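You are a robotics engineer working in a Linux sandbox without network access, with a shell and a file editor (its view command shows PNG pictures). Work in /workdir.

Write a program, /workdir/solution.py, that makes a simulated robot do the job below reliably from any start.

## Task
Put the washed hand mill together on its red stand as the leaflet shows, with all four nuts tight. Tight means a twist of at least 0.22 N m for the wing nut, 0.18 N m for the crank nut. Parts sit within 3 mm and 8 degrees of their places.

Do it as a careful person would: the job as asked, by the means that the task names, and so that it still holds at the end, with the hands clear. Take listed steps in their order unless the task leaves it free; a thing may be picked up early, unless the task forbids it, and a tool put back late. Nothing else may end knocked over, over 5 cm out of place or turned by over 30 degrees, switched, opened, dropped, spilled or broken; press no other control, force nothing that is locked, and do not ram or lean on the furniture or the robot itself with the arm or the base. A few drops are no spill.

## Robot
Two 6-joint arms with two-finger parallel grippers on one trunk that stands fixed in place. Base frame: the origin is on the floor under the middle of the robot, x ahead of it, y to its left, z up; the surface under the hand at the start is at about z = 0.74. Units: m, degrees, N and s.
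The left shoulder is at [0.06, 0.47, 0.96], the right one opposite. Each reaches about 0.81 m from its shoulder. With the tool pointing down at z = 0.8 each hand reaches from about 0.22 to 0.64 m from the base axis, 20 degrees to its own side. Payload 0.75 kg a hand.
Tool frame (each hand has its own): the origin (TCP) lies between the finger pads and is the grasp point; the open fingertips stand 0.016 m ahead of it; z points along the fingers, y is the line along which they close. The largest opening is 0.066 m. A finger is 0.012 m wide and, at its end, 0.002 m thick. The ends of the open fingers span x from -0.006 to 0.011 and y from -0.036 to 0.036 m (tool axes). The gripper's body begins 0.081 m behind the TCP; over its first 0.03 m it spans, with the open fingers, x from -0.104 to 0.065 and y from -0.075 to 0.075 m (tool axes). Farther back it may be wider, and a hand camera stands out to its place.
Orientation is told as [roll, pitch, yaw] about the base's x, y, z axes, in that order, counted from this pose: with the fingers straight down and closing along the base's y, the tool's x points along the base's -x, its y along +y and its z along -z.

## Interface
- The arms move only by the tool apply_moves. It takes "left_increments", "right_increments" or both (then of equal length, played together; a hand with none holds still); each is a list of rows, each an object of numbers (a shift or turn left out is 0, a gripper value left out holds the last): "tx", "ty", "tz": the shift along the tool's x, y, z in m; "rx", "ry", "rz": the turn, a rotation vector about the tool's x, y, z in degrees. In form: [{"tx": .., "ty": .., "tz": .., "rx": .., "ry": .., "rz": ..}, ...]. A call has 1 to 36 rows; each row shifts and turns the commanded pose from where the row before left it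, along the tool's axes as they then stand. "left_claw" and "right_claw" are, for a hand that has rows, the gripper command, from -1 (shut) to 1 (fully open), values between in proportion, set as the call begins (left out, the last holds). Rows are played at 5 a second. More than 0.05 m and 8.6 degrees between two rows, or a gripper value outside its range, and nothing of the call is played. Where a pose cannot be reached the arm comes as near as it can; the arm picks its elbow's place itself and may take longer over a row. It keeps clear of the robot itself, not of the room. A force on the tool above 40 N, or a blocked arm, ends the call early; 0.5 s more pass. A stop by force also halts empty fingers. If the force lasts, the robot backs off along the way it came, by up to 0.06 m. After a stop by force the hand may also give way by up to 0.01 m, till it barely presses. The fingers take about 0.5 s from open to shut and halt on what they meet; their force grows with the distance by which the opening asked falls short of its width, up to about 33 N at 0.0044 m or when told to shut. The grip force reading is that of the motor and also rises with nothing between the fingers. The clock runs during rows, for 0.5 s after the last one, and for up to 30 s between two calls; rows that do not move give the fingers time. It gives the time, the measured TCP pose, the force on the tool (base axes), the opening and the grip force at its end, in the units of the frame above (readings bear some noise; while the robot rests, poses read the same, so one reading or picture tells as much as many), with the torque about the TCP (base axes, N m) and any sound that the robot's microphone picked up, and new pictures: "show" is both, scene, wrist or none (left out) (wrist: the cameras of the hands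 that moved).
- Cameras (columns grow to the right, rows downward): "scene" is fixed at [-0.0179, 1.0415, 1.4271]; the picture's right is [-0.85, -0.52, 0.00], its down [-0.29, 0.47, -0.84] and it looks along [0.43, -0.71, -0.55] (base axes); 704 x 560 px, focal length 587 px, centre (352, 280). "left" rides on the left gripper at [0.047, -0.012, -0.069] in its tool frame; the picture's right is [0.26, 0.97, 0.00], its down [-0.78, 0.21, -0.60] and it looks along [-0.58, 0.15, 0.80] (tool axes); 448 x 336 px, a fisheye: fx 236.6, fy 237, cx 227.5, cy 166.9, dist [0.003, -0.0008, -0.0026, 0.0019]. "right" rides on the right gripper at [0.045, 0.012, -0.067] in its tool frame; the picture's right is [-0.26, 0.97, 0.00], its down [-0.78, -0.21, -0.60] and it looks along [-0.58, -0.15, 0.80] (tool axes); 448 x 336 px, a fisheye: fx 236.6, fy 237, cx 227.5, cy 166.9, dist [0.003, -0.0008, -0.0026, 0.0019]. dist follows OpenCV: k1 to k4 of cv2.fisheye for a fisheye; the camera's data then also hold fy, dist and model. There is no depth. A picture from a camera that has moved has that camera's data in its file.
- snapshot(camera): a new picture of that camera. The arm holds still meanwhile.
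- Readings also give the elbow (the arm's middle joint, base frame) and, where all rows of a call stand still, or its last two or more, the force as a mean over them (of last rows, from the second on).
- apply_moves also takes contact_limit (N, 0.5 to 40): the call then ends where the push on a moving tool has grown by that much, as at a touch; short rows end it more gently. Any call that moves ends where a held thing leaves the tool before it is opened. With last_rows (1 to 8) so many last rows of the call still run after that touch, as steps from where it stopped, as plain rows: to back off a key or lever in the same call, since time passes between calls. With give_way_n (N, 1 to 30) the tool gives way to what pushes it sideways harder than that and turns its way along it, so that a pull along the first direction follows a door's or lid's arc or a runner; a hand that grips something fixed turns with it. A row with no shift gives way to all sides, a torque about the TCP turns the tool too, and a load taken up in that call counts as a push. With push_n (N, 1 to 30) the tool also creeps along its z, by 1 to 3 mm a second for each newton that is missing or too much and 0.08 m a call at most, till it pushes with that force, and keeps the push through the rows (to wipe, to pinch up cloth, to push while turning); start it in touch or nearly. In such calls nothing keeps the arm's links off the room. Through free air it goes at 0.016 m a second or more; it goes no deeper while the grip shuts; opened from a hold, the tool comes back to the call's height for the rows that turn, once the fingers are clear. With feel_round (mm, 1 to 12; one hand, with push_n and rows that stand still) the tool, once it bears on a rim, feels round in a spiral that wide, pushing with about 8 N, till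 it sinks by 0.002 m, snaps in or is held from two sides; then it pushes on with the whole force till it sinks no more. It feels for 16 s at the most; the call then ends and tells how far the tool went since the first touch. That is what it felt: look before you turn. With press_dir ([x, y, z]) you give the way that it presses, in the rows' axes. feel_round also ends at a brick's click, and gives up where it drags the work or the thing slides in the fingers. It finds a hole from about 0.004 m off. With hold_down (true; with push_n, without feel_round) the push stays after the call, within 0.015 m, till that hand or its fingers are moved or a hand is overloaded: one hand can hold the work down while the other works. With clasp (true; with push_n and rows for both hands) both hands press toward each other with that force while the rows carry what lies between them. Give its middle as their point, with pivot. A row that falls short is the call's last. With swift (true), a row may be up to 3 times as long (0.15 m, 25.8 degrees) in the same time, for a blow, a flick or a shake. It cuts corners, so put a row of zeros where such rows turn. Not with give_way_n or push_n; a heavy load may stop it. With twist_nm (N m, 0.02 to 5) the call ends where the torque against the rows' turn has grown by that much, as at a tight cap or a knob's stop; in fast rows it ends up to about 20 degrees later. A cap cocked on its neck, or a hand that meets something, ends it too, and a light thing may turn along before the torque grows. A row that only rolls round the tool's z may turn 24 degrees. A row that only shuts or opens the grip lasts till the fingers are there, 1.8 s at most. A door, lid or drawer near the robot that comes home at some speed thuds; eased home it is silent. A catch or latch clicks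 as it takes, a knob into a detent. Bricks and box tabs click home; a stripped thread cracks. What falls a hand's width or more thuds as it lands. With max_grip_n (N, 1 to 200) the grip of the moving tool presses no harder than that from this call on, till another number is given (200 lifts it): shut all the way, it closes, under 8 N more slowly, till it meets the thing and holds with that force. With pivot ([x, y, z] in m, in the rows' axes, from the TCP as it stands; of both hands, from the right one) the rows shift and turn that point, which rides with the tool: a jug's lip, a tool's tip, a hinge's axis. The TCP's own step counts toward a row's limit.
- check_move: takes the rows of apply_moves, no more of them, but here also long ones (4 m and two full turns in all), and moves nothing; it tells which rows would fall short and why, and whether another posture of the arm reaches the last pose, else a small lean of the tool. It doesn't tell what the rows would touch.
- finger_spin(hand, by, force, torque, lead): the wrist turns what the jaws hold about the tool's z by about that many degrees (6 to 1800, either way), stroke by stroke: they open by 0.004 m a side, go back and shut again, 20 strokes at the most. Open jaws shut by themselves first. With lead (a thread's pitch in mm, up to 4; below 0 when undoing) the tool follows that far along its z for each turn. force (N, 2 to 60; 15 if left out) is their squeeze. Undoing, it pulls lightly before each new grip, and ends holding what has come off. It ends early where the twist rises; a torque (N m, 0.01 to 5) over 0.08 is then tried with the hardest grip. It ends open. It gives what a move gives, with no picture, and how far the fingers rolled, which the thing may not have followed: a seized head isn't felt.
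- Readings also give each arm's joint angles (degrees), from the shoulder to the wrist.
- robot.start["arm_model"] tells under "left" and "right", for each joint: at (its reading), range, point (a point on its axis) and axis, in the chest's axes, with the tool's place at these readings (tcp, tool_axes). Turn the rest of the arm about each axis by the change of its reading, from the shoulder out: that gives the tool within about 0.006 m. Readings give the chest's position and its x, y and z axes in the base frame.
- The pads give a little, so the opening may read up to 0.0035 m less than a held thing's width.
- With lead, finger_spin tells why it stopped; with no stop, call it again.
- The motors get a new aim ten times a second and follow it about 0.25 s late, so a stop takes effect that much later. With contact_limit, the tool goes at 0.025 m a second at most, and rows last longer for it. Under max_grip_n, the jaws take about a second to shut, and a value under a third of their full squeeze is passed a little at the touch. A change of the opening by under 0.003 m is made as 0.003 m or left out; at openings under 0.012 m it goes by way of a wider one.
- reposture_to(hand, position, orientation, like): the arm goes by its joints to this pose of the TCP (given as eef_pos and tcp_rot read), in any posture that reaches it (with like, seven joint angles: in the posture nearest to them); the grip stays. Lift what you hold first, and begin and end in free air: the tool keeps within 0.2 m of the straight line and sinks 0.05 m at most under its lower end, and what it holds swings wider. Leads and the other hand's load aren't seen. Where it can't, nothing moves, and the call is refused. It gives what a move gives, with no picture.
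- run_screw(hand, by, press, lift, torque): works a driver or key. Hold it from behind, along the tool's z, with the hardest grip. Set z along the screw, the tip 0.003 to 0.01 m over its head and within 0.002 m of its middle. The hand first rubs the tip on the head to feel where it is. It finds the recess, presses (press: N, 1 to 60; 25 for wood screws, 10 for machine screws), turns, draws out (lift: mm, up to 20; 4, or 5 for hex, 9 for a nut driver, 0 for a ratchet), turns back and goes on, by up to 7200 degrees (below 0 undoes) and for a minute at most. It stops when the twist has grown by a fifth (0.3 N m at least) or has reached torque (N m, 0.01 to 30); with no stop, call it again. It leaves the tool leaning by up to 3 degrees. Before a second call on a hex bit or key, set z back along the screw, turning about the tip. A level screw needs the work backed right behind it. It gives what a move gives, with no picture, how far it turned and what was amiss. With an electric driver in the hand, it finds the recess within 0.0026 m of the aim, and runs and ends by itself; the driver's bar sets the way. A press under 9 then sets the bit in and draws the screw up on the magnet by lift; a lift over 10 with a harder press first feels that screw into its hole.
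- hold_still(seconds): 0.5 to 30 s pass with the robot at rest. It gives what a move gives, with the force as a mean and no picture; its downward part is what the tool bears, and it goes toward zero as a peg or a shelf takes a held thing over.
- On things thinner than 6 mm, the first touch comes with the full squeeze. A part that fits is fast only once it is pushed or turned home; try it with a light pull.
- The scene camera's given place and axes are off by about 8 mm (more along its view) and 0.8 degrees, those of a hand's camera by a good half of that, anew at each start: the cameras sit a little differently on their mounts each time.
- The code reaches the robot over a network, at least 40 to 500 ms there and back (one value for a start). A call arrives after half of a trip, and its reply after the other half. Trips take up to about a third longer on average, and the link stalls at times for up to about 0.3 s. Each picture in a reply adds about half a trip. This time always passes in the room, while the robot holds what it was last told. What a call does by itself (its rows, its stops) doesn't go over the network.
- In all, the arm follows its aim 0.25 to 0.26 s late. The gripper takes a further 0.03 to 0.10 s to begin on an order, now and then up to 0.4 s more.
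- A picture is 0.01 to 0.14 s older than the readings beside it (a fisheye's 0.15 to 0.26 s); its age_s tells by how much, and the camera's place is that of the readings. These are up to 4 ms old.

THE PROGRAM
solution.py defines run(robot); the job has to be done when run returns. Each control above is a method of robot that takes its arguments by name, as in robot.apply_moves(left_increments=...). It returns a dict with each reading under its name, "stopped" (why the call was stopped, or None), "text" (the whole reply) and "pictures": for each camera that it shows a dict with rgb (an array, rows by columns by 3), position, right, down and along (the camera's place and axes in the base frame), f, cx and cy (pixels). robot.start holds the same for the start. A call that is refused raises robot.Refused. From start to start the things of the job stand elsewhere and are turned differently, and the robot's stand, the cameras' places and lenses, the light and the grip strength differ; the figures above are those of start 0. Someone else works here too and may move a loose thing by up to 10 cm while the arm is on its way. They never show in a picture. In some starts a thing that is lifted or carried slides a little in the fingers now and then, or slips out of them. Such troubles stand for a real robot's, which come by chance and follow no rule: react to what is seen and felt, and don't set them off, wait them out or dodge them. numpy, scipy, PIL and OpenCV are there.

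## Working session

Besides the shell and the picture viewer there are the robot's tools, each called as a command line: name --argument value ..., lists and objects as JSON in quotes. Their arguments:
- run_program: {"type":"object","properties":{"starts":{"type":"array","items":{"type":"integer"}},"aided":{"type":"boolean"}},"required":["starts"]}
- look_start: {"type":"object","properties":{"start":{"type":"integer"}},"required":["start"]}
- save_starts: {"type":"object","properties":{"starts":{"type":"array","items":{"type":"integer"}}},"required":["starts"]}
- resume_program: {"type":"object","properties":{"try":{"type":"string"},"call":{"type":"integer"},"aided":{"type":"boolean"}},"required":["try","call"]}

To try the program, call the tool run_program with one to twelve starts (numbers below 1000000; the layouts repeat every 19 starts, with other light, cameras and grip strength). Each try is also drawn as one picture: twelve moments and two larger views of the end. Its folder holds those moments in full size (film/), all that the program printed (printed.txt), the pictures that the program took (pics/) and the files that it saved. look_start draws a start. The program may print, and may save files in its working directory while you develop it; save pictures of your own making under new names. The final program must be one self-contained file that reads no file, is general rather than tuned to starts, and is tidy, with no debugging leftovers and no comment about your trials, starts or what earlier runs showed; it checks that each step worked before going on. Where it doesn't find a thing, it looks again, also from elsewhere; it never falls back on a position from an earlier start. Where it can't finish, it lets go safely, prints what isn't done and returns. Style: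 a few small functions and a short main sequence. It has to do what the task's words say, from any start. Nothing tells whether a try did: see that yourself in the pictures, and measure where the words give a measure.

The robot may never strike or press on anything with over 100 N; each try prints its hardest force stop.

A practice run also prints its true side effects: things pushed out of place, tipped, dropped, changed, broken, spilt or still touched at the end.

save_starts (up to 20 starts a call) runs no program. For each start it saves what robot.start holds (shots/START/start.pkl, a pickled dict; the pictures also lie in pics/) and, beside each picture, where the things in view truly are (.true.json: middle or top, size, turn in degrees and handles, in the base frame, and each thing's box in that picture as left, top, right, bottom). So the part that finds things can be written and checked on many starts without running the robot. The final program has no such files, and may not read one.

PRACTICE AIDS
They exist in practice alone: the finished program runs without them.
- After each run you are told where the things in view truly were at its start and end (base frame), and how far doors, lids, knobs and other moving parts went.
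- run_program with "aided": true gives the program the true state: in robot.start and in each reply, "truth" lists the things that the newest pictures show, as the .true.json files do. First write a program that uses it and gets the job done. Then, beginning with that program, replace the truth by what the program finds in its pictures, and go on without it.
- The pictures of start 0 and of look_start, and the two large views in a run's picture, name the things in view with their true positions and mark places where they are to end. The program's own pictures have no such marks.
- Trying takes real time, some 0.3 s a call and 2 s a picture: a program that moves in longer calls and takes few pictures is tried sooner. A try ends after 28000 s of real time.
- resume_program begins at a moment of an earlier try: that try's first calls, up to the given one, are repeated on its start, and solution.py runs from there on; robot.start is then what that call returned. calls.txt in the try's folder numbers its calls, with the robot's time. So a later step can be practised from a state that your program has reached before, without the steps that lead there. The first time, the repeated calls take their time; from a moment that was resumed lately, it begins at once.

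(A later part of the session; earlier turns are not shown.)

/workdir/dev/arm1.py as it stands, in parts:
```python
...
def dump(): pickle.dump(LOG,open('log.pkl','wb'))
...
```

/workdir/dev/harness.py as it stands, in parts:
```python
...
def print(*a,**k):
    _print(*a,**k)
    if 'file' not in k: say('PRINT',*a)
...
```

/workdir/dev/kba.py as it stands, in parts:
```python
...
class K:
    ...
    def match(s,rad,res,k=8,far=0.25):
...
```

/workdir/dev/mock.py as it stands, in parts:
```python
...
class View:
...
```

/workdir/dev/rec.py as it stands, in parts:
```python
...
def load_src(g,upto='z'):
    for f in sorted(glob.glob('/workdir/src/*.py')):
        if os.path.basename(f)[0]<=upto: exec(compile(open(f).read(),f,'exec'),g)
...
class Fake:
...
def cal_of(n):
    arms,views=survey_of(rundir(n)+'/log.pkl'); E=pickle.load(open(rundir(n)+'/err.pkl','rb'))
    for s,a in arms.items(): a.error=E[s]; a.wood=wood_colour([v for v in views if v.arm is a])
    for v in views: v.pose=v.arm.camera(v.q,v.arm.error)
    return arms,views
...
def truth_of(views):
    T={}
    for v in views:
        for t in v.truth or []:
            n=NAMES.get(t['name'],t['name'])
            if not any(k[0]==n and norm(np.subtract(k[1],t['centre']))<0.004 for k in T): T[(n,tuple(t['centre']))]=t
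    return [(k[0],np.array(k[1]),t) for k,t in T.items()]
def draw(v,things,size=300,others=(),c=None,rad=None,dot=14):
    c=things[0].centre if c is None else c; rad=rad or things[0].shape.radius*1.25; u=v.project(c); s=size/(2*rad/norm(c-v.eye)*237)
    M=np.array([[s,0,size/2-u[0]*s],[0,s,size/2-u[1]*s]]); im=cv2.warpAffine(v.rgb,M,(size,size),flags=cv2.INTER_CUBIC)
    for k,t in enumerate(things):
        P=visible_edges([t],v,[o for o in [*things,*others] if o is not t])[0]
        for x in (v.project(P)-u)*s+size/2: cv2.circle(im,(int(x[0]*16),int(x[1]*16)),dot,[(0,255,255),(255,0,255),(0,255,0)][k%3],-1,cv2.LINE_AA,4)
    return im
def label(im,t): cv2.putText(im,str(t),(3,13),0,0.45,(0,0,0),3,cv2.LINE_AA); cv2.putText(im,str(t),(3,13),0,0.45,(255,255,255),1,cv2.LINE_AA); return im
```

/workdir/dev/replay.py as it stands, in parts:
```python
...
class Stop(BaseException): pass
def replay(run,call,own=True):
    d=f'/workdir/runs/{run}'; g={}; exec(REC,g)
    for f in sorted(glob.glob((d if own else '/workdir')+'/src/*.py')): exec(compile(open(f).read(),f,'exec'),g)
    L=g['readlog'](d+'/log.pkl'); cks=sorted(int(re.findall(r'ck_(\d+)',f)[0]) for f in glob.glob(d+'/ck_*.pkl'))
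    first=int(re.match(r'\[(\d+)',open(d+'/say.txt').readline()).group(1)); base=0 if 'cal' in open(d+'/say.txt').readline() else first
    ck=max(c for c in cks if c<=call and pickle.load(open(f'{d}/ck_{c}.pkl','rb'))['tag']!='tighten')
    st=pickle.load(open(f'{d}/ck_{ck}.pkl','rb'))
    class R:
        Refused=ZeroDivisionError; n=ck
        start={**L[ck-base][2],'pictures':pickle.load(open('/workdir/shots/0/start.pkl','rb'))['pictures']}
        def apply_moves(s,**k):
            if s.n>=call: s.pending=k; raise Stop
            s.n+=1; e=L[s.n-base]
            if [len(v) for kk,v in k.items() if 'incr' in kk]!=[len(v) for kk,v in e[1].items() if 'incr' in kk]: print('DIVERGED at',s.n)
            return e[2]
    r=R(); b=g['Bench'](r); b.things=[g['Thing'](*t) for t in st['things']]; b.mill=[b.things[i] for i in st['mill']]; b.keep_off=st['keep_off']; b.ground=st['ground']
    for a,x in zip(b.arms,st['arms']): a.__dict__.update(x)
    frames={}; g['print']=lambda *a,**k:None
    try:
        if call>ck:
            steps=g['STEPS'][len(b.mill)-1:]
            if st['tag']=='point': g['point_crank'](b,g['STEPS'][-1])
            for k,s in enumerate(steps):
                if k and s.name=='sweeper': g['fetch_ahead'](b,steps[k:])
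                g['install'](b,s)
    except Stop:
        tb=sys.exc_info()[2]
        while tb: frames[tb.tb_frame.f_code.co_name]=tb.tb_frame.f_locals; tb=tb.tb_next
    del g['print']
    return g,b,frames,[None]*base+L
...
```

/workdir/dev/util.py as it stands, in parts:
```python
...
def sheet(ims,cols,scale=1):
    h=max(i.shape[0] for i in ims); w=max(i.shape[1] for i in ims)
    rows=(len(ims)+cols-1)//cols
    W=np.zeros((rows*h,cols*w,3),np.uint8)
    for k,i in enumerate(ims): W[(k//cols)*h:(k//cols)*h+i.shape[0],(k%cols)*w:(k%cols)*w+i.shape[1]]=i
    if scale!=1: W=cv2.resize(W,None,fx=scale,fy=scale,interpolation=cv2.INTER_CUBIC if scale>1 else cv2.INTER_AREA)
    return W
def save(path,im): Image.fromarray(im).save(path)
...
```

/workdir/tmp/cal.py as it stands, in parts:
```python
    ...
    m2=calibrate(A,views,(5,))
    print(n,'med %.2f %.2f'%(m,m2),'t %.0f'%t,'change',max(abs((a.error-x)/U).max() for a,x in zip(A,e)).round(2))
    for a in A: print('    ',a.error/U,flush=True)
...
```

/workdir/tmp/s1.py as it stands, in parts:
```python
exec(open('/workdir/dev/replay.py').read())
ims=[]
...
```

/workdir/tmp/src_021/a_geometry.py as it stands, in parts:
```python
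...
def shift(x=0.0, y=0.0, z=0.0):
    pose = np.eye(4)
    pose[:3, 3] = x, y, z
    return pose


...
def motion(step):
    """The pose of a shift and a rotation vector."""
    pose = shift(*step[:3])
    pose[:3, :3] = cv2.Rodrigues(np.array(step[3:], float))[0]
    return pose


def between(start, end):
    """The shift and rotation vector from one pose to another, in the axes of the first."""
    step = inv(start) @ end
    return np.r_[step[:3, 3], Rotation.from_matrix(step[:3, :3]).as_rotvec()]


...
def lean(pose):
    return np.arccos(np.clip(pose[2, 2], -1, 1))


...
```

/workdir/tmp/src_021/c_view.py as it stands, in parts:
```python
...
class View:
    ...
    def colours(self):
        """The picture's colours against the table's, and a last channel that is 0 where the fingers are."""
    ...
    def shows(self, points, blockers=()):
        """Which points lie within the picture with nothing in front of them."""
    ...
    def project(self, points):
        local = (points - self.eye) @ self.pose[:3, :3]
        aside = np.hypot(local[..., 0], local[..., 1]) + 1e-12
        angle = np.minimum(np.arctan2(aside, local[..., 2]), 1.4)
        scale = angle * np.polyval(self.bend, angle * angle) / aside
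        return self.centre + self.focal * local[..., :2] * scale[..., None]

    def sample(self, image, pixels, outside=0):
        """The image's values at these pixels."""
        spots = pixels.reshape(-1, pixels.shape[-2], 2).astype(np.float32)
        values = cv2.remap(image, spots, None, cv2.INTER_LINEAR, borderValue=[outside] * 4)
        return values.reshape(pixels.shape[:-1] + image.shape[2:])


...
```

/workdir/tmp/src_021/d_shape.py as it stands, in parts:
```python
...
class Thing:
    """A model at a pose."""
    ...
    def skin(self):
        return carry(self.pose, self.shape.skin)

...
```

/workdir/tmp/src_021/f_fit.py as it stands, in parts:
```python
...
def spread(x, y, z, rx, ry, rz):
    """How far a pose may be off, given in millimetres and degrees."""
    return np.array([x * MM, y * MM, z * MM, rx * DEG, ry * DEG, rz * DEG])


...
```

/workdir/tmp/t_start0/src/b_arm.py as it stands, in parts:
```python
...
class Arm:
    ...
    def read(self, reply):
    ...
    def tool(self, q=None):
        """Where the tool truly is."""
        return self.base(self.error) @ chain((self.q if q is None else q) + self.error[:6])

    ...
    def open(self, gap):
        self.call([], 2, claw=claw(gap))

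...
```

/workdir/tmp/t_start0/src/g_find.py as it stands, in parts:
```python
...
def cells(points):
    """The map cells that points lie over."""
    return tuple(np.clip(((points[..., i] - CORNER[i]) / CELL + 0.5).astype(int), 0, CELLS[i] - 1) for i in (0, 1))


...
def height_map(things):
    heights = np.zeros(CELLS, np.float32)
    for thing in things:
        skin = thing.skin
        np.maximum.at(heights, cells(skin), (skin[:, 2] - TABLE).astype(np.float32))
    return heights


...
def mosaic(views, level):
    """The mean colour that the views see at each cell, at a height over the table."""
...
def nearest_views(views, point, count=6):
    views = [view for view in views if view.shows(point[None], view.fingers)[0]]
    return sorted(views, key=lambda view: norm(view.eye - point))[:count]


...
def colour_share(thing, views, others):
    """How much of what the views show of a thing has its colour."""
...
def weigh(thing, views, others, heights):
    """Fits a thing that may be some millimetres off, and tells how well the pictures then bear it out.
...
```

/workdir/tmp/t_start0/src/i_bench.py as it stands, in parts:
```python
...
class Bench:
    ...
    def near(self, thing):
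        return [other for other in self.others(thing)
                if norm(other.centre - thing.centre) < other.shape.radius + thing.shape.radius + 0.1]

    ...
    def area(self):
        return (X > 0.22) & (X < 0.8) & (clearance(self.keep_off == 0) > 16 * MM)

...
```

View /workdir/tmp/s1.png

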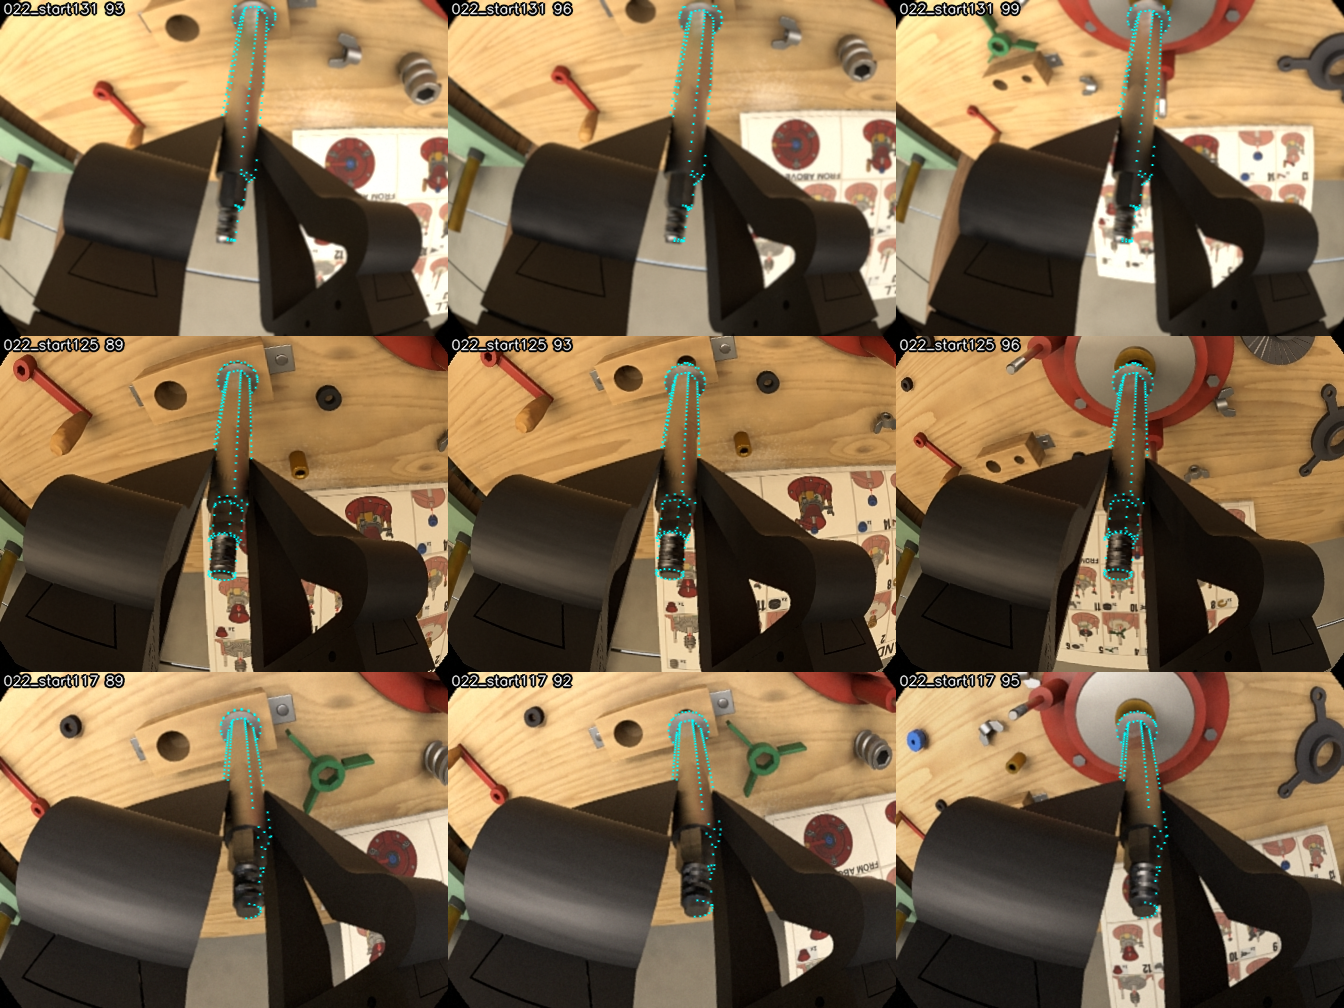

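```bash
cd /workdir
cat > tmp/s2.py <<'E'
exec(open('/workdir/dev/replay.py').read())
g,b,fr,L=replay('022_start126',39); globals().update({k:v for k,v in g.items() if k not in('L','b','g')})
views=[]
for e in L[1:40]:
    for a in b.arms:
        if a.side in (e[2].get('pictures') or {}): a.read(e[2]); v=View(a); v.truth=e[2].get('truth'); views.append(v)
print([a.wood.round(2).tolist() for a in b.arms])
print([(t.name,(t.centre/MM).round()) for t in b.things if t.name=='buffer'])
ims=[]
for n,c,t in truth_of(views):
    if n=='buffer':
        th=Thing('buffer',shift(c[0],c[1],TABLE)); V=nearest_views(views,th.centre); O=[o for o in b.things if o.name!='buffer']
        m=weigh(th,V,O,height_map(O)); print(c,(th.centre-c)/MM,'%.2f %.2f'%(m,colour_share(th,V,O)),b.area()[cells(th.centre)],mosaic(views,0.007)[cells(th.centre+[0.008,0,0])].round(2).tolist())
        ims+=[draw(v,[th],200,O,rad=0.03) for v in V]+[np.zeros((9,9,3),np.uint8)]*(6-len(V))
save('tmp/s2.png',sheet(ims,6))
E
OMP_NUM_THREADS=1 python3 tmp/s2.py 2>&1 | tail
```

```text
[[0.12999999523162842, 0.3100000023841858, 5.210000038146973], [0.18000000715255737, 0.3799999952316284, 5.260000228881836]]
[('buffer', array([346., 142., 745.]))]
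[0.3 0.1 0.7] [-2.5  0.8  0.7] 0.74 0.24 True [0.029999999329447746, -0.12999999523162842, -0.8100000023841858]
[ 0.4 -0.3  0.7] [-2.7  0.2  0.3] 0.17 0.06 True [0.05999999865889549, -0.05000000074505806, -0.8500000238418579]
[ 0.3 -0.2  0.7] [-2.4  0.7  0.4] 0.19 0.06 True [0.05999999865889549, -0.07999999821186066, -0.8500000238418579]
```

View /workdir/tmp/s2.png

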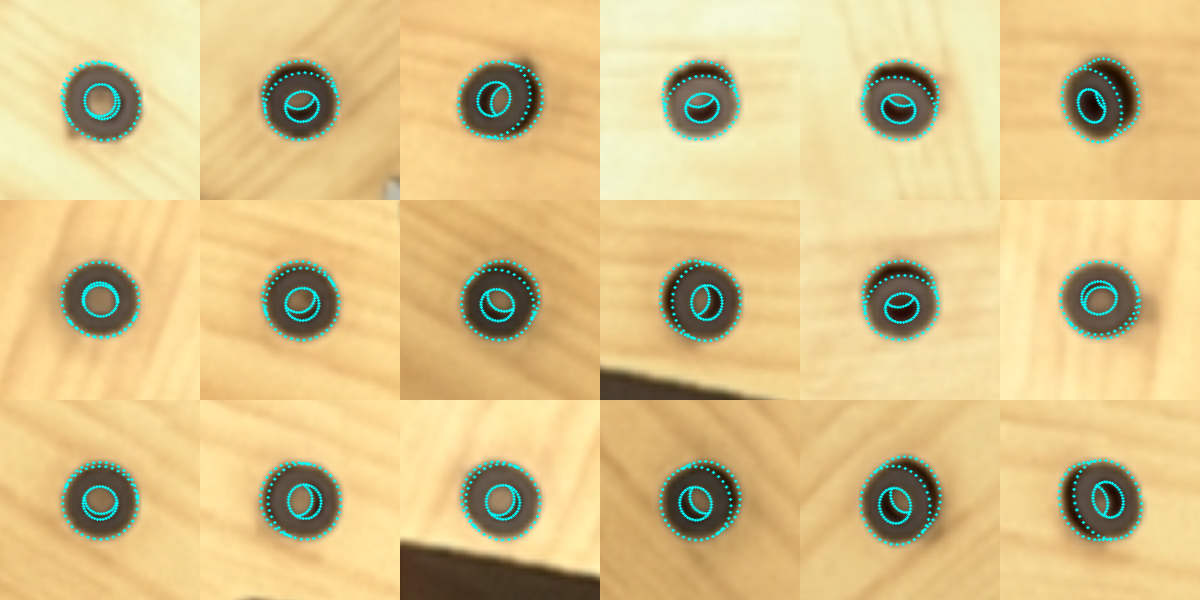

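```bash
cd /workdir && cat > dev/surveys.py <<'E'
# survey(key) -> arms, views, things(name,pose) ; keys: 0..18 or run dir names
exec(open('/workdir/dev/rec.py').read()); load_src(globals())
import re
def firstlog(path,n):
    out=[]
    for name in sorted(glob.glob(path+'*')):
        f=open(name,'rb')
        try:
            while len(out)<n: out.append(pickle.load(f))
        except EOFError: pass
    return out
def survey(key):
    if isinstance(key,int):
        arms,views=cal_of(key); return list(arms.values()),views,[Thing(*f) for f in pickle.load(open(f'/workdir/tmp/found{key}.pkl','rb'))[0]]
    d=f'/workdir/runs/{key}'; ck=min(int(re.findall(r'ck_(\d+)',f)[0]) for f in glob.glob(d+'/ck_*.pkl')); st=pickle.load(open(f'{d}/ck_{ck}.pkl','rb'))
    n=int(re.match(r'\[(\d+)',open(d+'/say.txt').readline()).group(1)); L=firstlog(d+'/log.pkl',n+1); rb=Fake(L[0][2]); arms=[Arm(rb,'right'),Arm(rb,'left')]; views=[]
    for a,x in zip(arms,st['arms']): a.__dict__.update(x)
    for e in L[1:]:
        for a in arms:
            if a.side in (e[2].get('pictures') or {}): a.read(e[2]); v=View(a); v.truth=e[2].get('truth'); views.append(v)
    first=[tuple(map(float,m)) for m in re.findall(r'thing .*\((-?\d+),(-?\d+),(-?\d+) l',open(d+'/say.txt').read())]
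    things=[t for t in (Thing(*t) for t in st['things']) if min(norm((t.centre-TABLE*UP)/MM-f) for f in first)<4]
    return arms,views,things
KEYS=list(range(19))+[os.path.basename(d) for d in sorted(glob.glob('/workdir/runs/022_start*'))]
E
cat > tmp/c1.py <<'E'
exec(open('/workdir/dev/surveys.py').read())
out=[]
for key in KEYS:
    arms,views,things=survey(key)
    for a in arms:
        V=[v for v in views if v.arm is a]; rec=dict(key=key,side=a.side,wood=a.wood,px={})
        for v in V:
            sm=cv2.GaussianBlur(v.rgb.astype(np.float32),(0,0),0.8)
            for t in things:
                if norm(t.centre-v.eye)>0.42: continue
                S=t.skin[::len(t.shape.skin)//150]; S=S[v.shows(S,[*v.fingers,t,*[o for o in things if o is not t and norm(o.centre-t.centre)<0.2]])]
                if len(S)>5: rec['px'].setdefault(t.name,[]).append(v.sample(sm,v.project(S)))
            P=np.c_[np.random.uniform(0.3,0.62,600),np.random.uniform(-0.5,0.7,600),np.full(600,TABLE)]; P=P[norm(P-v.eye,axis=1)<0.42]; P=P[v.shows(P,[*v.fingers,*things])]
            if len(P)>5: rec['px'].setdefault('wood',[]).append(v.sample(sm,v.project(P)))
        rec['px']={k:np.vstack(x) for k,x in rec['px'].items()}; out.append(rec)
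pickle.dump(out,open('tmp/colours.pkl','wb'))
E
time OMP_NUM_THREADS=1 python3 tmp/c1.py 2>&1 | tail
cat > tmp/c2.py <<'E'
import pickle,numpy as np
np.set_printoptions(precision=2,suppress=True,linewidth=200)
R=pickle.load(open('tmp/colours.pkl','rb'))
def ch(p): l=np.log(p+6); return np.c_[l[:,0]-l[:,1],l[:,1]-l[:,2],l.mean(1)]
for n in ['wood','stand','hopper','eared plate','round plate','guard','bush','spacer','buffer','wing nut','auger','crank','sweeper','crank nut','shaft','block']:
    A=np.array([np.r_[np.median(ch(r['px'][n]),0),r['wood']] for r in R if len(r['px'].get(n,[]))>80])
    raw,w=A[:,:3],A[:,3:]; rel=raw-w
    print(f'{n:12s}',len(A),'raw',raw.mean(0),raw.std(0),'rel',rel.mean(0),rel.std(0),'max',abs(raw-raw.mean(0)).max(0),abs(rel-rel.mean(0)).max(0))
E
python3 tmp/c2.py
```

```text
wood         62 raw [0.19 0.39 5.1 ] [0.05 0.04 0.11] rel [-0.01  0.    0.01] [0.03 0.02 0.04] max [0.17 0.11 0.34] [0.16 0.08 0.16]
stand        43 raw [0.63 0.24 4.52] [0.06 0.05 0.18] rel [ 0.43 -0.16 -0.56] [0.05 0.03 0.1 ] max [0.16 0.11 0.44] [0.14 0.1  0.22]
hopper       31 raw [1.   0.4  4.07] [0.05 0.05 0.15] rel [ 0.79  0.01 -1.03] [0.04 0.03 0.07] max [0.14 0.11 0.39] [0.11 0.12 0.15]
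eared plate  31 raw [0.09 0.11 4.45] [0.03 0.04 0.14] rel [-0.12 -0.28 -0.65] [0.01 0.03 0.06] max [0.08 0.09 0.35] [0.02 0.11 0.16]
round plate  33 raw [0.06 0.08 4.68] [0.04 0.04 0.15] rel [-0.14 -0.32 -0.42] [0.01 0.02 0.08] max [0.12 0.09 0.38] [0.02 0.11 0.22]
guard        31 raw [0.29 0.89 4.6 ] [0.04 0.06 0.14] rel [ 0.09  0.5  -0.5 ] [0.02 0.04 0.09] max [0.1  0.13 0.37] [0.04 0.09 0.31]
bush         37 raw [0.3  0.85 4.41] [0.05 0.11 0.22] rel [ 0.1   0.46 -0.66] [0.03 0.1  0.17] max [0.14 0.28 0.51] [0.07 0.25 0.38]
spacer       60 raw [0.3  0.72 4.53] [0.05 0.11 0.19] rel [ 0.09  0.33 -0.56] [0.03 0.09 0.13] max [0.14 0.22 0.48] [0.09 0.2  0.3 ]
buffer       56 raw [0.19 0.32 4.45] [0.04 0.05 0.19] rel [-0.02 -0.07 -0.64] [0.02 0.03 0.13] max [0.12 0.1  0.54] [0.1  0.11 0.33]
wing nut     50 raw [0.06 0.12 5.04] [0.03 0.04 0.2 ] rel [-0.14 -0.27 -0.05] [0.02 0.03 0.14] max [0.13 0.11 0.43] [0.08 0.1  0.31]
auger        38 raw [0.11 0.2  4.69] [0.05 0.06 0.15] rel [-0.09 -0.19 -0.38] [0.02 0.03 0.11] max [0.14 0.14 0.29] [0.04 0.11 0.2 ]
crank        35 raw [0.49 0.41 4.52] [0.05 0.05 0.16] rel [ 0.29  0.02 -0.55] [0.04 0.04 0.09] max [0.14 0.11 0.36] [0.09 0.12 0.29]
sweeper      46 raw [-0.11  0.5   4.43] [0.06 0.06 0.17] rel [-0.31  0.11 -0.66] [0.05 0.04 0.13] max [0.15 0.13 0.42] [0.13 0.12 0.28]
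crank nut    41 raw [-0.02 -0.12  4.83] [0.04 0.04 0.17] rel [-0.23 -0.51 -0.26] [0.03 0.04 0.11] max [0.13 0.1  0.42] [0.09 0.13 0.24]
shaft        57 raw [0.21 0.36 4.72] [0.04 0.05 0.15] rel [ 0.01 -0.03 -0.36] [0.02 0.03 0.08] max [0.13 0.12 0.41] [0.08 0.11 0.21]
block        56 raw [0.26 0.49 4.71] [0.04 0.05 0.16] rel [ 0.06  0.09 -0.37] [0.01 0.03 0.11] max [0.13 0.09 0.4 ] [0.07 0.12 0.25]
real	0m23.052s
user	0m22.407s
sys	0m0.356s
```

```bash
cd /workdir && cat > tmp/c3.py <<'E'
import pickle,numpy as np
np.set_printoptions(precision=2,suppress=True,linewidth=200)
R=pickle.load(open('tmp/colours.pkl','rb'))
def ch(p): l=np.log(p+6); return np.c_[l[:,0]-l[:,1],l[:,1]-l[:,2],l.mean(1)]
R.sort(key=lambda r:-np.median(r['px']['wood'][:,0]))
for r in R[:9]+R[30:32]+R[-2:]:
    p=r['px']['wood']; c=ch(p); print(r['key'],r['side'],r['wood'],'|',*['%d:%d%% %.2f %.2f |'%(lo,100*m.mean(),*np.median(c[m,:2],0)) for lo in(140,170,200,220,235,250) if (m:=(p[:,0]>=lo)&(p[:,0]<{140:170,170:200,200:220,220:235,235:250,250:256}[lo])).sum()>10], 'buf',np.median(ch(r['px']['buffer']),0) if 'buffer' in r['px'] else '')
print([(r['key'],r['side'],(np.median(ch(r['px']['wood']),0)-r['wood']).round(2).tolist()) for r in R if abs(np.median(ch(r['px']['wood']),0)-r['wood'])[:2].max()>0.04])
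E
python3 tmp/c3.py
cat > tmp/c4.py <<'E'
exec(open('/workdir/dev/surveys.py').read())
arms,views,things=survey('022_start126'); save('tmp/s2.png',sheet([v.rgb for v in views[:18:2]+views[18::6]],4,0.7))
E
python3 tmp/c4.py
```

```text
17 left [0.19 0.32 5.36] | 140:1% 0.22 0.41 | 170:2% 0.21 0.40 | 200:2% 0.20 0.40 | 220:2% 0.19 0.40 | 235:5% 0.19 0.39 | 250:84% 0.00 0.31 | buf [0.12 0.22 4.99]
12 left [0.22 0.3  5.31] | 140:1% 0.24 0.38 | 170:1% 0.25 0.42 | 200:3% 0.24 0.42 | 220:3% 0.24 0.43 | 235:6% 0.23 0.43 | 250:82% 0.06 0.38 | buf [0.19 0.29 4.87]
5 right [0.2  0.41 5.23] | 140:0% 0.22 0.47 | 170:3% 0.23 0.49 | 200:6% 0.23 0.50 | 220:10% 0.23 0.50 | 235:19% 0.22 0.48 | 250:56% 0.13 0.43 | buf [0.21 0.41 4.56]
022_start127 left [0.22 0.41 5.24] | 140:3% 0.24 0.41 | 170:6% 0.23 0.42 | 200:10% 0.22 0.42 | 220:17% 0.22 0.41 | 235:25% 0.20 0.39 | 250:33% 0.16 0.36 | buf 
022_start131 left [0.22 0.38 5.24] | 140:3% 0.24 0.38 | 170:7% 0.23 0.39 | 200:12% 0.23 0.39 | 220:17% 0.22 0.38 | 235:20% 0.21 0.36 | 250:37% 0.17 0.34 | buf [0.19 0.27 4.8 ]
022_start126 left [0.18 0.38 5.26] | 140:2% 0.20 0.40 | 170:6% 0.19 0.40 | 200:14% 0.19 0.40 | 220:21% 0.16 0.38 | 235:34% 0.11 0.32 | 250:20% 0.05 0.31 | buf [0.18 0.27 4.75]
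022_start126 right [0.13 0.31 5.21] | 140:0% 0.20 0.42 | 170:2% 0.22 0.45 | 200:9% 0.21 0.45 | 220:21% 0.19 0.43 | 235:33% 0.15 0.38 | 250:11% 0.13 0.36 | buf [0.21 0.36 4.39]
022_start127 right [0.19 0.4  5.2 ] | 140:1% 0.19 0.41 | 170:4% 0.20 0.42 | 200:17% 0.20 0.42 | 220:29% 0.19 0.41 | 235:28% 0.18 0.39 | 250:16% 0.15 0.37 | buf [0.17 0.33 4.54]
17 right [0.22 0.39 5.13] | 140:0% 0.19 0.36 | 170:2% 0.25 0.43 | 200:15% 0.24 0.44 | 220:32% 0.22 0.40 | 235:27% 0.20 0.39 | 250:11% 0.15 0.34 | buf [0.24 0.34 4.41]
022_start117 right [0.18 0.35 5.19] | 140:1% 0.19 0.33 | 170:4% 0.19 0.38 | 200:11% 0.19 0.37 | 220:16% 0.18 0.35 | 235:16% 0.16 0.33 | 250:8% 0.11 0.29 | buf [0.16 0.28 4.42]
022_start130 left [0.21 0.43 5.04] | 140:8% 0.23 0.47 | 170:26% 0.22 0.46 | 200:32% 0.21 0.44 | 220:17% 0.21 0.42 | 235:8% 0.20 0.40 | 250:1% 0.18 0.38 | buf [0.2  0.39 4.26]
022_start128 right [0.18 0.39 4.82] | 140:67% 0.18 0.40 | 170:13% 0.16 0.35 | buf [0.15 0.32 3.99]
4 right [0.1  0.35 4.88] | 140:69% 0.10 0.35 | 170:9% 0.09 0.32 | buf [0.07 0.28 4.16]
[(17, 'left', [-0.17000000178813934, 0.009999999776482582, 0.07000000029802322]), (12, 'left', [-0.14000000059604645, 0.07999999821186066, 0.05999999865889549]), (5, 'right', [-0.019999999552965164, 0.05000000074505806, 0.03999999910593033]), ('022_start126', 'left', [-0.03999999910593033, -0.029999999329447746, 0.029999999329447746]), ('022_start126', 'right', [0.029999999329447746, 0.07999999821186066, 0.0])]
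```

View /workdir/tmp/s2.png

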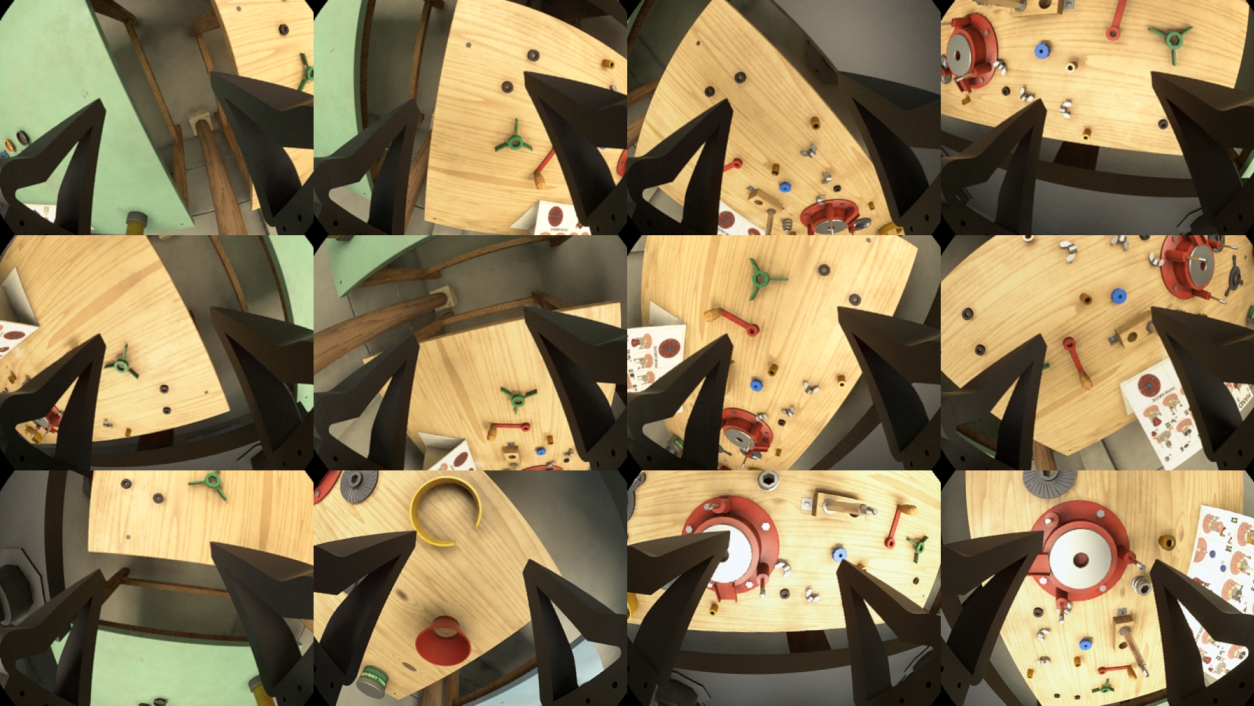

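```bash
cd /workdir && cat > tmp/loads0.py <<'E'
# collects see_load samples from a run by replay
src=open('/workdir/dev/replay.py').read().replace("    frames={};","    hook(g,r)\n    frames={};")
exec(src)
import copy
def hook(g,r):
    f=g['Bench'].see_load
    def see_load(b,arm,*a):
        h=arm.hold; v=f(b,arm,*a); t=arm.load
        T=[x for x in arm.reply.get('truth') or [] if g['NAMES'].get(x['name'],x['name'])==t.name and np.linalg.norm(x['centre']-t.centre)<0.05]
        OUT.append(dict(call=r.n,name=t.name,grip=g['GRIPS'][t.name].index(arm.grip),first=bool(a),before=h,after=arm.hold,side=arm.side,reply={k:x for k,x in arm.reply.items() if k!='text'},
            arm=dict(error=arm.error,mount=arm.mount,wood=arm.wood),others=[(o.name,o.pose) for o in b.near(t)],mill=[(o.name,o.pose) for o in b.mill],truth=T[0] if T else None,who=sys._getframe(1).f_code.co_name))
        return v
    g['Bench'].see_load=see_load
for run,last in [a.split(':') for a in sys.argv[1:]]:
    OUT=[]
    try: replay('022_start'+run,int(last))
    except Exception as e: print(run,'ended',repr(e))
    pickle.dump(OUT,open(f'/workdir/tmp/loads_{run}.pkl','wb')); print(run,len(OUT),flush=True)
E
export OMP_NUM_THREADS=1
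(python3 tmp/loads0.py 117:200 118:95 120:140 123:80 125:830 126:355 129:160 > tmp/loads_a.txt 2>&1 &) ; (python3 tmp/loads0.py 127:970 128:600 130:121 131:850 132:200 > tmp/loads_b.txt 2>&1 &) ; sleep 240; cat tmp/loads_?.txt | cut -c1-100 | uniq | head -30
```

```text
117 11
118 5
120 5
123 4
125 8
126 0
129 7
127 3
128 5
130 ended Trouble('the left arm cannot reach that far')
130 3
131 3
132 15
```

```bash
cd /workdir && sed -i 's/def replay(run,call,own=True):/def replay(run,call,own=True,since=9999):/; s/for c in cks if c<=call and/for c in cks if c<=min(call,max(since,cks[0])) and/' dev/replay.py && sed -i "s/int(last))$/int(last),since=0)/" tmp/loads0.py
export OMP_NUM_THREADS=1
(python3 tmp/loads0.py 117:200 118:95 120:140 123:80 125:830 126:355 129:160 > tmp/loads_a.txt 2>&1 &) ; (python3 tmp/loads0.py 127:970 128:600 130:121 131:850 132:200 > tmp/loads_b.txt 2>&1 &) ; for i in $(seq 50); do sleep 10; pgrep -f loads0.py >/dev/null || break; done; cat tmp/loads_?.txt | cut -c1-100 | uniq | head -30
```

```text
117 28
118 5
120 8
123 7
125 90
126 42
129 17
127 102
128 65
130 ended Trouble('the left arm cannot reach that far')
130 12
131 82
132 29
```

```bash
cd /workdir && cat > tmp/loads1.py <<'E'
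exec(open('/workdir/dev/rec.py').read()); load_src(globals())
import collections
np.set_printoptions(precision=1,suppress=True,linewidth=200)
s0=pickle.load(open('shots/0/start.pkl','rb'))
def takes():
    for f in sorted(glob.glob('tmp/loads_1*.pkl')):
        cur=None
        for s in pickle.load(open(f,'rb')):
            a=Arm(Fake(s0),s['side']); a.__dict__.update(s['arm']); a.read(s['reply']); s['view']=View(a); s['tool']=a.tool(s['view'].q); s['run']=f[10:13]
            if s['first']:
                if cur: yield cur
                cur=[]
            cur.append(s)
        yield cur
def look(s,anchor,leeway,slip=np.zeros(6)):
    g=GRIPS[s['name']][s['grip']]; pinch=s['tool']@g.pinch
    t=Thing(s['name'],pinch@motion(slip)@inv(g.pinch)@inv(anchor)); m,sup=fit([t],[s['view']],pinch,leeway,[Thing(*o) for o in s['others']])
    return m@t.pose,sup
if __name__=='__main__':
  VAR={'old':None,'none':((1,.5,.3,.01,.01,3),(.01,)*6),'a':((1,.5,.3,.3,.2,3),(.3,.1,.2,.1,.3,.3)),'b':((1,.5,.3,.3,.2,3),(.5,.1,.3,.1,.7,.3)),'c':((1,.5,.3,.1,.1,3),(.3,.1,.2,.05,.15,.3)),'d':((1,.5,.3,1,.5,3),(.5,.3,.3,1,2,1))}
  R=collections.defaultdict(lambda:collections.defaultdict(list))
  for T in takes():
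    if lean(T[0]['tool']@inv(T[0]['before']))>0.3: continue
    for vn,v in VAR.items():
        anchor=T[0]['before']
        for k,s in enumerate(T[:5]):
            if v is None: P=s['tool']@inv(s['after'])
            else:
                P,sup=look(s,anchor,spread(*v[k>0]))
                if k==0: anchor=inv(P)@s['tool']
            if s['truth'] and k and s['truth']['tilt']<6: R[s['name']][vn].append(lean(P)/DEG-s['truth']['tilt'])
  for n,r in R.items(): print(f'{n:12s}',len(r['a']),*[f'{vn}: {np.sqrt(np.mean(np.square(e))):.2f} ({np.abs(e).max():.1f})' for vn,e in r.items()])
E
OMP_NUM_THREADS=1 python3 tmp/loads1.py
```

```text
bush         31 old: 0.56 (1.1) none: 1.03 (4.1) a: 1.01 (3.8) b: 0.73 (2.5) c: 1.02 (4.0) d: 0.56 (1.1)
shaft        28 old: 1.99 (4.7) none: 2.24 (10.0) a: 2.14 (9.4) b: 1.89 (7.8) c: 2.22 (9.8) d: 2.38 (7.4)
sweeper      22 old: 1.23 (2.1) none: 0.37 (0.7) a: 0.37 (0.6) b: 0.71 (1.2) c: 0.32 (0.6) d: 1.21 (2.1)
round plate  21 old: 0.32 (0.6) none: 0.38 (0.7) a: 0.34 (0.8) b: 0.32 (0.6) c: 0.36 (0.8) d: 0.31 (0.6)
auger        25 old: 1.22 (3.2) none: 0.44 (0.9) a: 0.39 (0.8) b: 0.59 (1.8) c: 0.42 (0.9) d: 1.22 (3.2)
guard        5 old: 0.42 (0.7) none: 0.36 (0.6) a: 0.34 (0.5) b: 0.34 (0.5) c: 0.33 (0.5) d: 0.42 (0.7)
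spacer       33 old: 0.67 (2.0) none: 0.54 (1.8) a: 0.56 (1.9) b: 0.63 (1.9) c: 0.55 (1.8) d: 0.68 (2.0)
eared plate  12 old: 0.27 (0.5) none: 0.57 (1.0) a: 0.30 (0.6) b: 0.28 (0.5) c: 0.38 (0.7) d: 0.27 (0.5)
buffer       32 old: 2.18 (8.6) none: 1.50 (7.9) a: 1.50 (7.9) b: 1.54 (8.0) c: 1.50 (7.9) d: 1.40 (2.5)
wing nut     6 old: 0.53 (0.8) none: 0.44 (0.7) a: 0.42 (0.6) b: 1.01 (2.0) c: 0.43 (0.7) d: 2.05 (3.0)
hopper       6 old: 0.52 (0.8) none: 0.65 (0.9) a: 0.56 (0.8) b: 0.58 (0.8) c: 0.62 (0.9) d: 0.49 (0.8)
crank        13 old: 0.89 (1.9) none: 0.54 (0.9) a: 0.46 (0.8) b: 0.38 (0.8) c: 0.50 (0.8) d: 0.89 (1.9)
```

```bash
cd /workdir && cat > tmp/loads2.py <<'E'
__name__='x'; exec(open('tmp/loads1.py').read())
F,TI,LO=spread(1,.5,.3,.3,.2,3),spread(.3,.1,.2,.1,.3,.3),spread(.5,.2,.5,.3,2,.5)
G=collections.defaultdict(list)
for T in takes():
    anchor=T[0]['before']; g=GRIPS[T[0]['name']][T[0]['grip']]
    for k,s in enumerate(T[:6]):
        P,sup=look(s,anchor,TI if k else F)
        if k==0: anchor=inv(P)@s['tool']; s0_=sup; continue
        R=[look(s,anchor,LO,sl) for sl in SLIPS]; j=np.argmax([r[1] for r in R]); gain=R[j][1]-sup; G[s['name']].append(gain)
        tt=s['truth']['tilt'] if s['truth'] else np.nan
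        pin=s['tool']@g.pinch; d=between(pin,R[j][0]@anchor@g.pinch)
        if gain>0.05 or abs(lean(P)/DEG-tt)>2.5: print(s['run'],s['call'],s['name'],s['grip'],k,'first %.2f tight %.2f loose %.2f best %.2f (%d)'%(s0_,sup,R[0][1],R[j][1],j),'lean %.0f %.0f true'%(lean(P)/DEG,lean(R[j][0])/DEG),tt,np.r_[d[:3]/MM,d[3:]/DEG])
for n,g in G.items(): print(n,(np.percentile(g,[50,90,100])*100).round())
E
OMP_NUM_THREADS=1 python3 tmp/loads2.py
```

```text
120 130 shaft 0 2 first 0.50 tight 0.49 loose 0.54 best 0.55 (10) lean 3 0 true 4 [ 1.1 -0.3 -1.6  0.1  3.2 -1.3]
120 134 shaft 0 3 first 0.50 tight 0.48 loose 0.52 best 0.53 (1) lean 4 0 true 5 [ 0.1  0.  -0.3  0.4  4.5 -1.5]
123 73 shaft 0 1 first 0.43 tight 0.27 loose 0.31 best 0.41 (6) lean 1 3 true 0 [-0.4  0.6  6.3 -0.   2.8  0.6]
123 76 shaft 0 2 first 0.43 tight 0.23 loose 0.26 best 0.46 (7) lean 5 4 true 1 [-0.9  0.5  6.5  0.3  8.9 -0. ]
123 80 shaft 0 3 first 0.43 tight 0.21 loose 0.25 best 0.39 (7) lean 10 0 true 1 [-0.7  0.5  6.3  0.8 10.9 -0.7]
125 254 spacer 0 2 first 0.54 tight 0.64 loose 0.66 best 0.69 (2) lean 0 2 true 2 [-0.   0.1  0.1  0.  -2.8  0. ]
125 319 buffer 0 1 first 0.52 tight 0.54 loose 0.56 best 0.61 (17) lean 0 4 true 0 [-0.7  0.3  1.4 -0.  -3.6 -0.1]
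125 344 buffer 0 2 first 0.44 tight 0.48 loose 0.52 best 0.55 (17) lean 1 5 true 1 [-0.9  0.3  2.1 -0.  -3.6 -0.1]
125 348 buffer 0 3 first 0.44 tight 0.45 loose 0.49 best 0.54 (17) lean 1 4 true 3 [-1.   0.4  1.9 -0.1 -4.1 -0.1]
125 403 wing nut 0 1 first 0.42 tight 0.48 loose 0.51 best 0.54 (9) lean 0 1 true 0 [ 0.6 -0.3 -2.4 -0.1 -1.2 -0.1]
125 406 wing nut 0 2 first 0.42 tight 0.41 loose 0.48 best 0.48 (0) lean 1 4 true 0 [ 0.4  0.  -0.5  0.   3.6  0.1]
125 484 wing nut 2 1 first 0.75 tight 0.69 loose 0.72 best 0.74 (3) lean 91 90 true nan [-0.7  0.3  2.2 -0.2 -0.1  0.1]
125 518 wing nut 0 1 first 0.40 tight 0.40 loose 0.44 best 0.47 (9) lean 0 3 true nan [ 0.9 -0.4 -2.6 -0.1 -2.4  0.3]
125 521 wing nut 0 2 first 0.40 tight 0.42 loose 0.44 best 0.48 (11) lean 0 1 true nan [-0.  -0.1 -2.4  0.1 -0.9  0.4]
125 613 wing nut 1 1 first 0.68 tight 0.68 loose 0.72 best 0.73 (11) lean 93 87 true nan [ 0.5 -0.2 -2.  -0.2 -5.   0.6]
125 630 wing nut 0 1 first 0.39 tight 0.42 loose 0.46 best 0.51 (9) lean 0 2 true nan [ 0.9 -0.4 -2.6 -0.1 -2.2 -0. ]
125 633 wing nut 0 2 first 0.39 tight 0.46 loose 0.47 best 0.52 (11) lean 1 3 true nan [ 0.2 -0.3 -2.3 -0.  -3.3  0. ]
125 809 crank nut 0 2 first 0.58 tight 0.57 loose 0.65 best 0.65 (0) lean 1 3 true nan [-0.3 -0.   0.1  0.   3.7  0. ]
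125 813 crank nut 0 3 first 0.58 tight 0.56 loose 0.66 best 0.66 (1) lean 3 2 true nan [-0.2 -0.  -0.   0.   5.2  0. ]
125 817 crank nut 0 4 first 0.58 tight 0.55 loose 0.61 best 0.65 (4) lean 4 1 true nan [-1.3  0.4  1.9  0.   3.4 -0. ]
126 348 buffer 0 2 first 0.55 tight 0.61 loose 0.66 best 0.69 (17) lean 1 3 true 1 [-0.3  0.2  1.1 -0.  -4.3 -0.1]
127 290 spacer 0 3 first 0.71 tight 0.65 loose 0.68 best 0.71 (9) lean 1 1 true 1 [ 1.2 -0.1 -2.  -0.1 -1.8 -0. ]
127 402 buffer 0 1 first 0.64 tight 0.59 loose 0.60 best 0.65 (3) lean 0 2 true 0 [-0.9 -0.3  2.3  0.1 -2.1 -0. ]
127 424 buffer 0 2 first 0.54 tight 0.55 loose 0.61 best 0.62 (2) lean 2 2 true 2 [-0.2  0.4  0.5  0.1 -4.4  0. ]
127 428 buffer 0 3 first 0.54 tight 0.55 loose 0.60 best 0.63 (3) lean 3 0 true 3 [-1.   0.4  2.3 -0.1 -2.9  0. ]
127 447 buffer 0 1 first 0.62 tight 0.57 loose 0.59 best 0.65 (6) lean 0 2 true 0 [-1.9 -0.6  4.4  0.1 -2.7  0. ]
127 465 buffer 0 1 first 0.53 tight 0.57 loose 0.61 best 0.67 (3) lean 0 3 true 0 [-1.1  0.3  2.4 -0.1 -3.1  0. ]
127 468 buffer 0 2 first 0.53 tight 0.55 loose 0.60 best 0.63 (3) lean 2 2 true 2 [-1.   0.4  2.3 -0.1 -3.4 -0. ]
127 548 wing nut 0 1 first 0.40 tight 0.44 loose 0.50 best 0.50 (2) lean 0 4 true nan [-0.5 -0.1 -0.6 -0.  -3.8 -0.1]
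127 555 wing nut 0 3 first 0.40 tight 0.45 loose 0.48 best 0.50 (9) lean 2 1 true nan [ 0.5 -0.2 -2.9 -0.   0.1 -0.4]
127 680 wing nut 0 1 first 0.43 tight 0.44 loose 0.48 best 0.50 (9) lean 0 1 true 0 [ 0.9 -0.3 -2.6  0.2 -1.4 -0.5]
127 683 wing nut 0 2 first 0.43 tight 0.44 loose 0.49 best 0.52 (9) lean 1 1 true 1 [ 0.5 -0.7 -2.5 -0.2 -0.5 -0.5]
127 785 wing nut 0 1 first 0.47 tight 0.48 loose 0.50 best 0.54 (9) lean 0 2 true nan [ 1.4 -0.1 -3.1  0.  -2.3  0.6]
127 954 crank nut 0 1 first 0.55 tight 0.59 loose 0.65 best 0.69 (4) lean 0 3 true nan [-1.3  0.2  2.   0.   3.2 -0. ]
127 957 crank nut 0 2 first 0.55 tight 0.48 loose 0.60 best 0.66 (4) lean 3 0 true nan [-1.4  0.2  2.1  0.   3.  -0.1]
128 127 shaft 0 1 first 0.48 tight 0.44 loose 0.47 best 0.52 (7) lean 1 6 true 1 [ 0.2 -0.1  6.3 -0.4  5.5  0.1]
128 135 shaft 0 3 first 0.48 tight 0.53 loose 0.56 best 0.58 (15) lean 1 2 true 1 [-1.6 -0.1  0.9 -0.1 -0.  -0.1]
128 139 shaft 0 4 first 0.48 tight 0.33 loose 0.36 best 0.57 (1) lean 2 9 true 9 [ 0.4  0.3 -0.1  0.3  9.4  0.1]
128 379 buffer 0 1 first 0.43 tight 0.46 loose 0.51 best 0.53 (6) lean 1 5 true 1 [-2.1  0.7  4.5 -0.2 -3.9  0.1]
128 382 buffer 0 2 first 0.43 tight 0.65 loose 0.67 best 0.71 (15) lean 3 3 true 4 [-0.9  0.1  1.2  0.   0.4 -0.1]
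128 387 buffer 0 3 first 0.43 tight 0.31 loose 0.31 best 0.75 (16) lean 3 8 true 9 [-2.3  0.3  0.2  0.  10.1 -0.1]
128 391 buffer 0 4 first 0.43 tight 0.31 loose 0.29 best 0.74 (16) lean 10 1 true 2 [-2.3  0.3  0.1  0.  10.1 -0.1]
128 409 buffer 0 1 first 0.50 tight 0.54 loose 0.56 best 0.62 (3) lean 0 2 true 0 [-1.   0.4  2.  -0.1 -1.8  0. ]
128 412 buffer 0 2 first 0.50 tight 0.48 loose 0.50 best 0.54 (3) lean 1 1 true 1 [-1.   0.5  1.9 -0.1 -1.5 -0. ]
129 78 bush 0 1 first 0.68 tight 0.67 loose 0.71 best 0.72 (9) lean 74 74 true 74 [ 1.3 -0.  -1.6  0.   0.4  0. ]
130 91 bush 0 1 first 0.72 tight 0.61 loose 0.76 best 0.76 (0) lean 0 4 true 4 [-0.   0.   0.2 -0.  -4.3 -0. ]
130 94 bush 0 2 first 0.72 tight 0.65 loose 0.74 best 0.74 (0) lean 4 0 true 0 [-0.1  0.   0.3 -0.  -3.8 -0. ]
130 115 shaft 0 1 first 0.41 tight 0.47 loose 0.51 best 0.54 (1) lean 1 3 true 1 [ 0.9 -0.3  0.5  0.6  3.5 -1.1]
131 328 buffer 0 1 first 0.58 tight 0.56 loose 0.58 best 0.63 (17) lean 0 3 true 0 [-0.6 -0.2  1.6  0.  -3.3  0. ]
131 346 buffer 0 1 first 0.50 tight 0.53 loose 0.56 best 0.63 (6) lean 0 4 true 0 [-1.8  0.8  4.2 -0.3 -3.8 -0. ]
131 370 buffer 0 1 first 0.40 tight 0.49 loose 0.49 best 0.54 (6) lean 1 6 true 1 [-1.9  0.6  4.4 -0.2 -4.5  0. ]
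131 378 buffer 0 3 first 0.40 tight 0.43 loose 0.48 best 0.52 (3) lean 11 8 true 10 [-0.9  0.4  2.2 -0.1 -3.5  0. ]
131 383 buffer 0 4 first 0.40 tight 0.43 loose 0.50 best 0.54 (5) lean 8 1 true 7 [-0.8  0.4  2.2 -0.1 -6.6 -0. ]
131 388 buffer 0 5 first 0.40 tight 0.42 loose 0.44 best 0.48 (17) lean 6 1 true 5 [-0.6  0.3  1.4 -0.  -5.8 -0.1]
131 426 wing nut 0 2 first 0.39 tight 0.51 loose 0.58 best 0.62 (9) lean 1 3 true nan [ 0.9 -0.3 -2.4 -0.1  2.5 -0.1]
131 532 wing nut 2 1 first 0.36 tight 0.36 loose 0.43 best 0.60 (11) lean 91 91 true nan [ -0.2  -0.1  -3.2   0.  -13.5   0.2]
131 571 wing nut 0 1 first 0.38 tight 0.40 loose 0.42 best 0.45 (9) lean 0 1 true nan [ 0.7 -0.4 -2.6 -0.3 -1.5  0. ]
131 574 wing nut 0 2 first 0.38 tight 0.40 loose 0.43 best 0.49 (9) lean 0 1 true nan [ 0.  -0.2 -3.1 -0.1 -0.9  1. ]
131 682 wing nut 0 2 first 0.45 tight 0.52 loose 0.54 best 0.59 (9) lean 1 2 true 0 [ 0.7 -0.3 -2.3 -0.1  1.3  0.3]
132 143 auger 0 1 first 0.42 tight 0.45 loose 0.53 best 0.54 (15) lean 0 3 true 0 [-0.8 -0.   0.7 -0.3 -2.8 -0.4]
bush [ 1.  4. 15.]
shaft [ 4. 15. 25.]
sweeper [2. 4. 5.]
round plate [1. 2. 4.]
auger [3. 5. 9.]
guard [0. 0. 0.]
spacer [1. 5. 5.]
eared plate [1. 1. 1.]
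buffer [ 6. 10. 44.]
wing nut [ 4.  8. 24.]
hopper [1. 5. 5.]
crank [1. 3. 4.]
crank nut [ 8. 12. 18.]
```

```bash
cd /workdir && cat > tmp/loads3.py <<'E'
__name__='x'; exec(open('tmp/loads1.py').read())
F,TI=spread(1,.5,.3,.3,.2,3),spread(.3,.1,.2,.1,.3,.3)
want={('127',957),('125',809),('131',836),('127',954),('127',468),('126',348),('128',382),('131',426),('127',683),('125',633),('132',143),('127',222),('131',167),('131',170)}
ims=[]
for T in takes():
    anchor=T[0]['before']
    for k,s in enumerate(T[:4]):
        if k and not any((s['run'],s['call']+d) in want for d in(0,-1,1)): continue
        P,sup=look(s,anchor,TI if k else F)
        if k==0: anchor=inv(P)@s['tool']; continue
        ims.append((s['name'],label(draw(s['view'],[Thing(s['name'],P)],340,dot=13),f"{s['run']} {s['call']} {sup:.2f}")))
ims.sort(key=lambda x:x[0]); save('tmp/s2.png',sheet([i for _,i in ims][:12],4))
E
OMP_NUM_THREADS=1 python3 tmp/loads3.py
```

```text
(no output)
```

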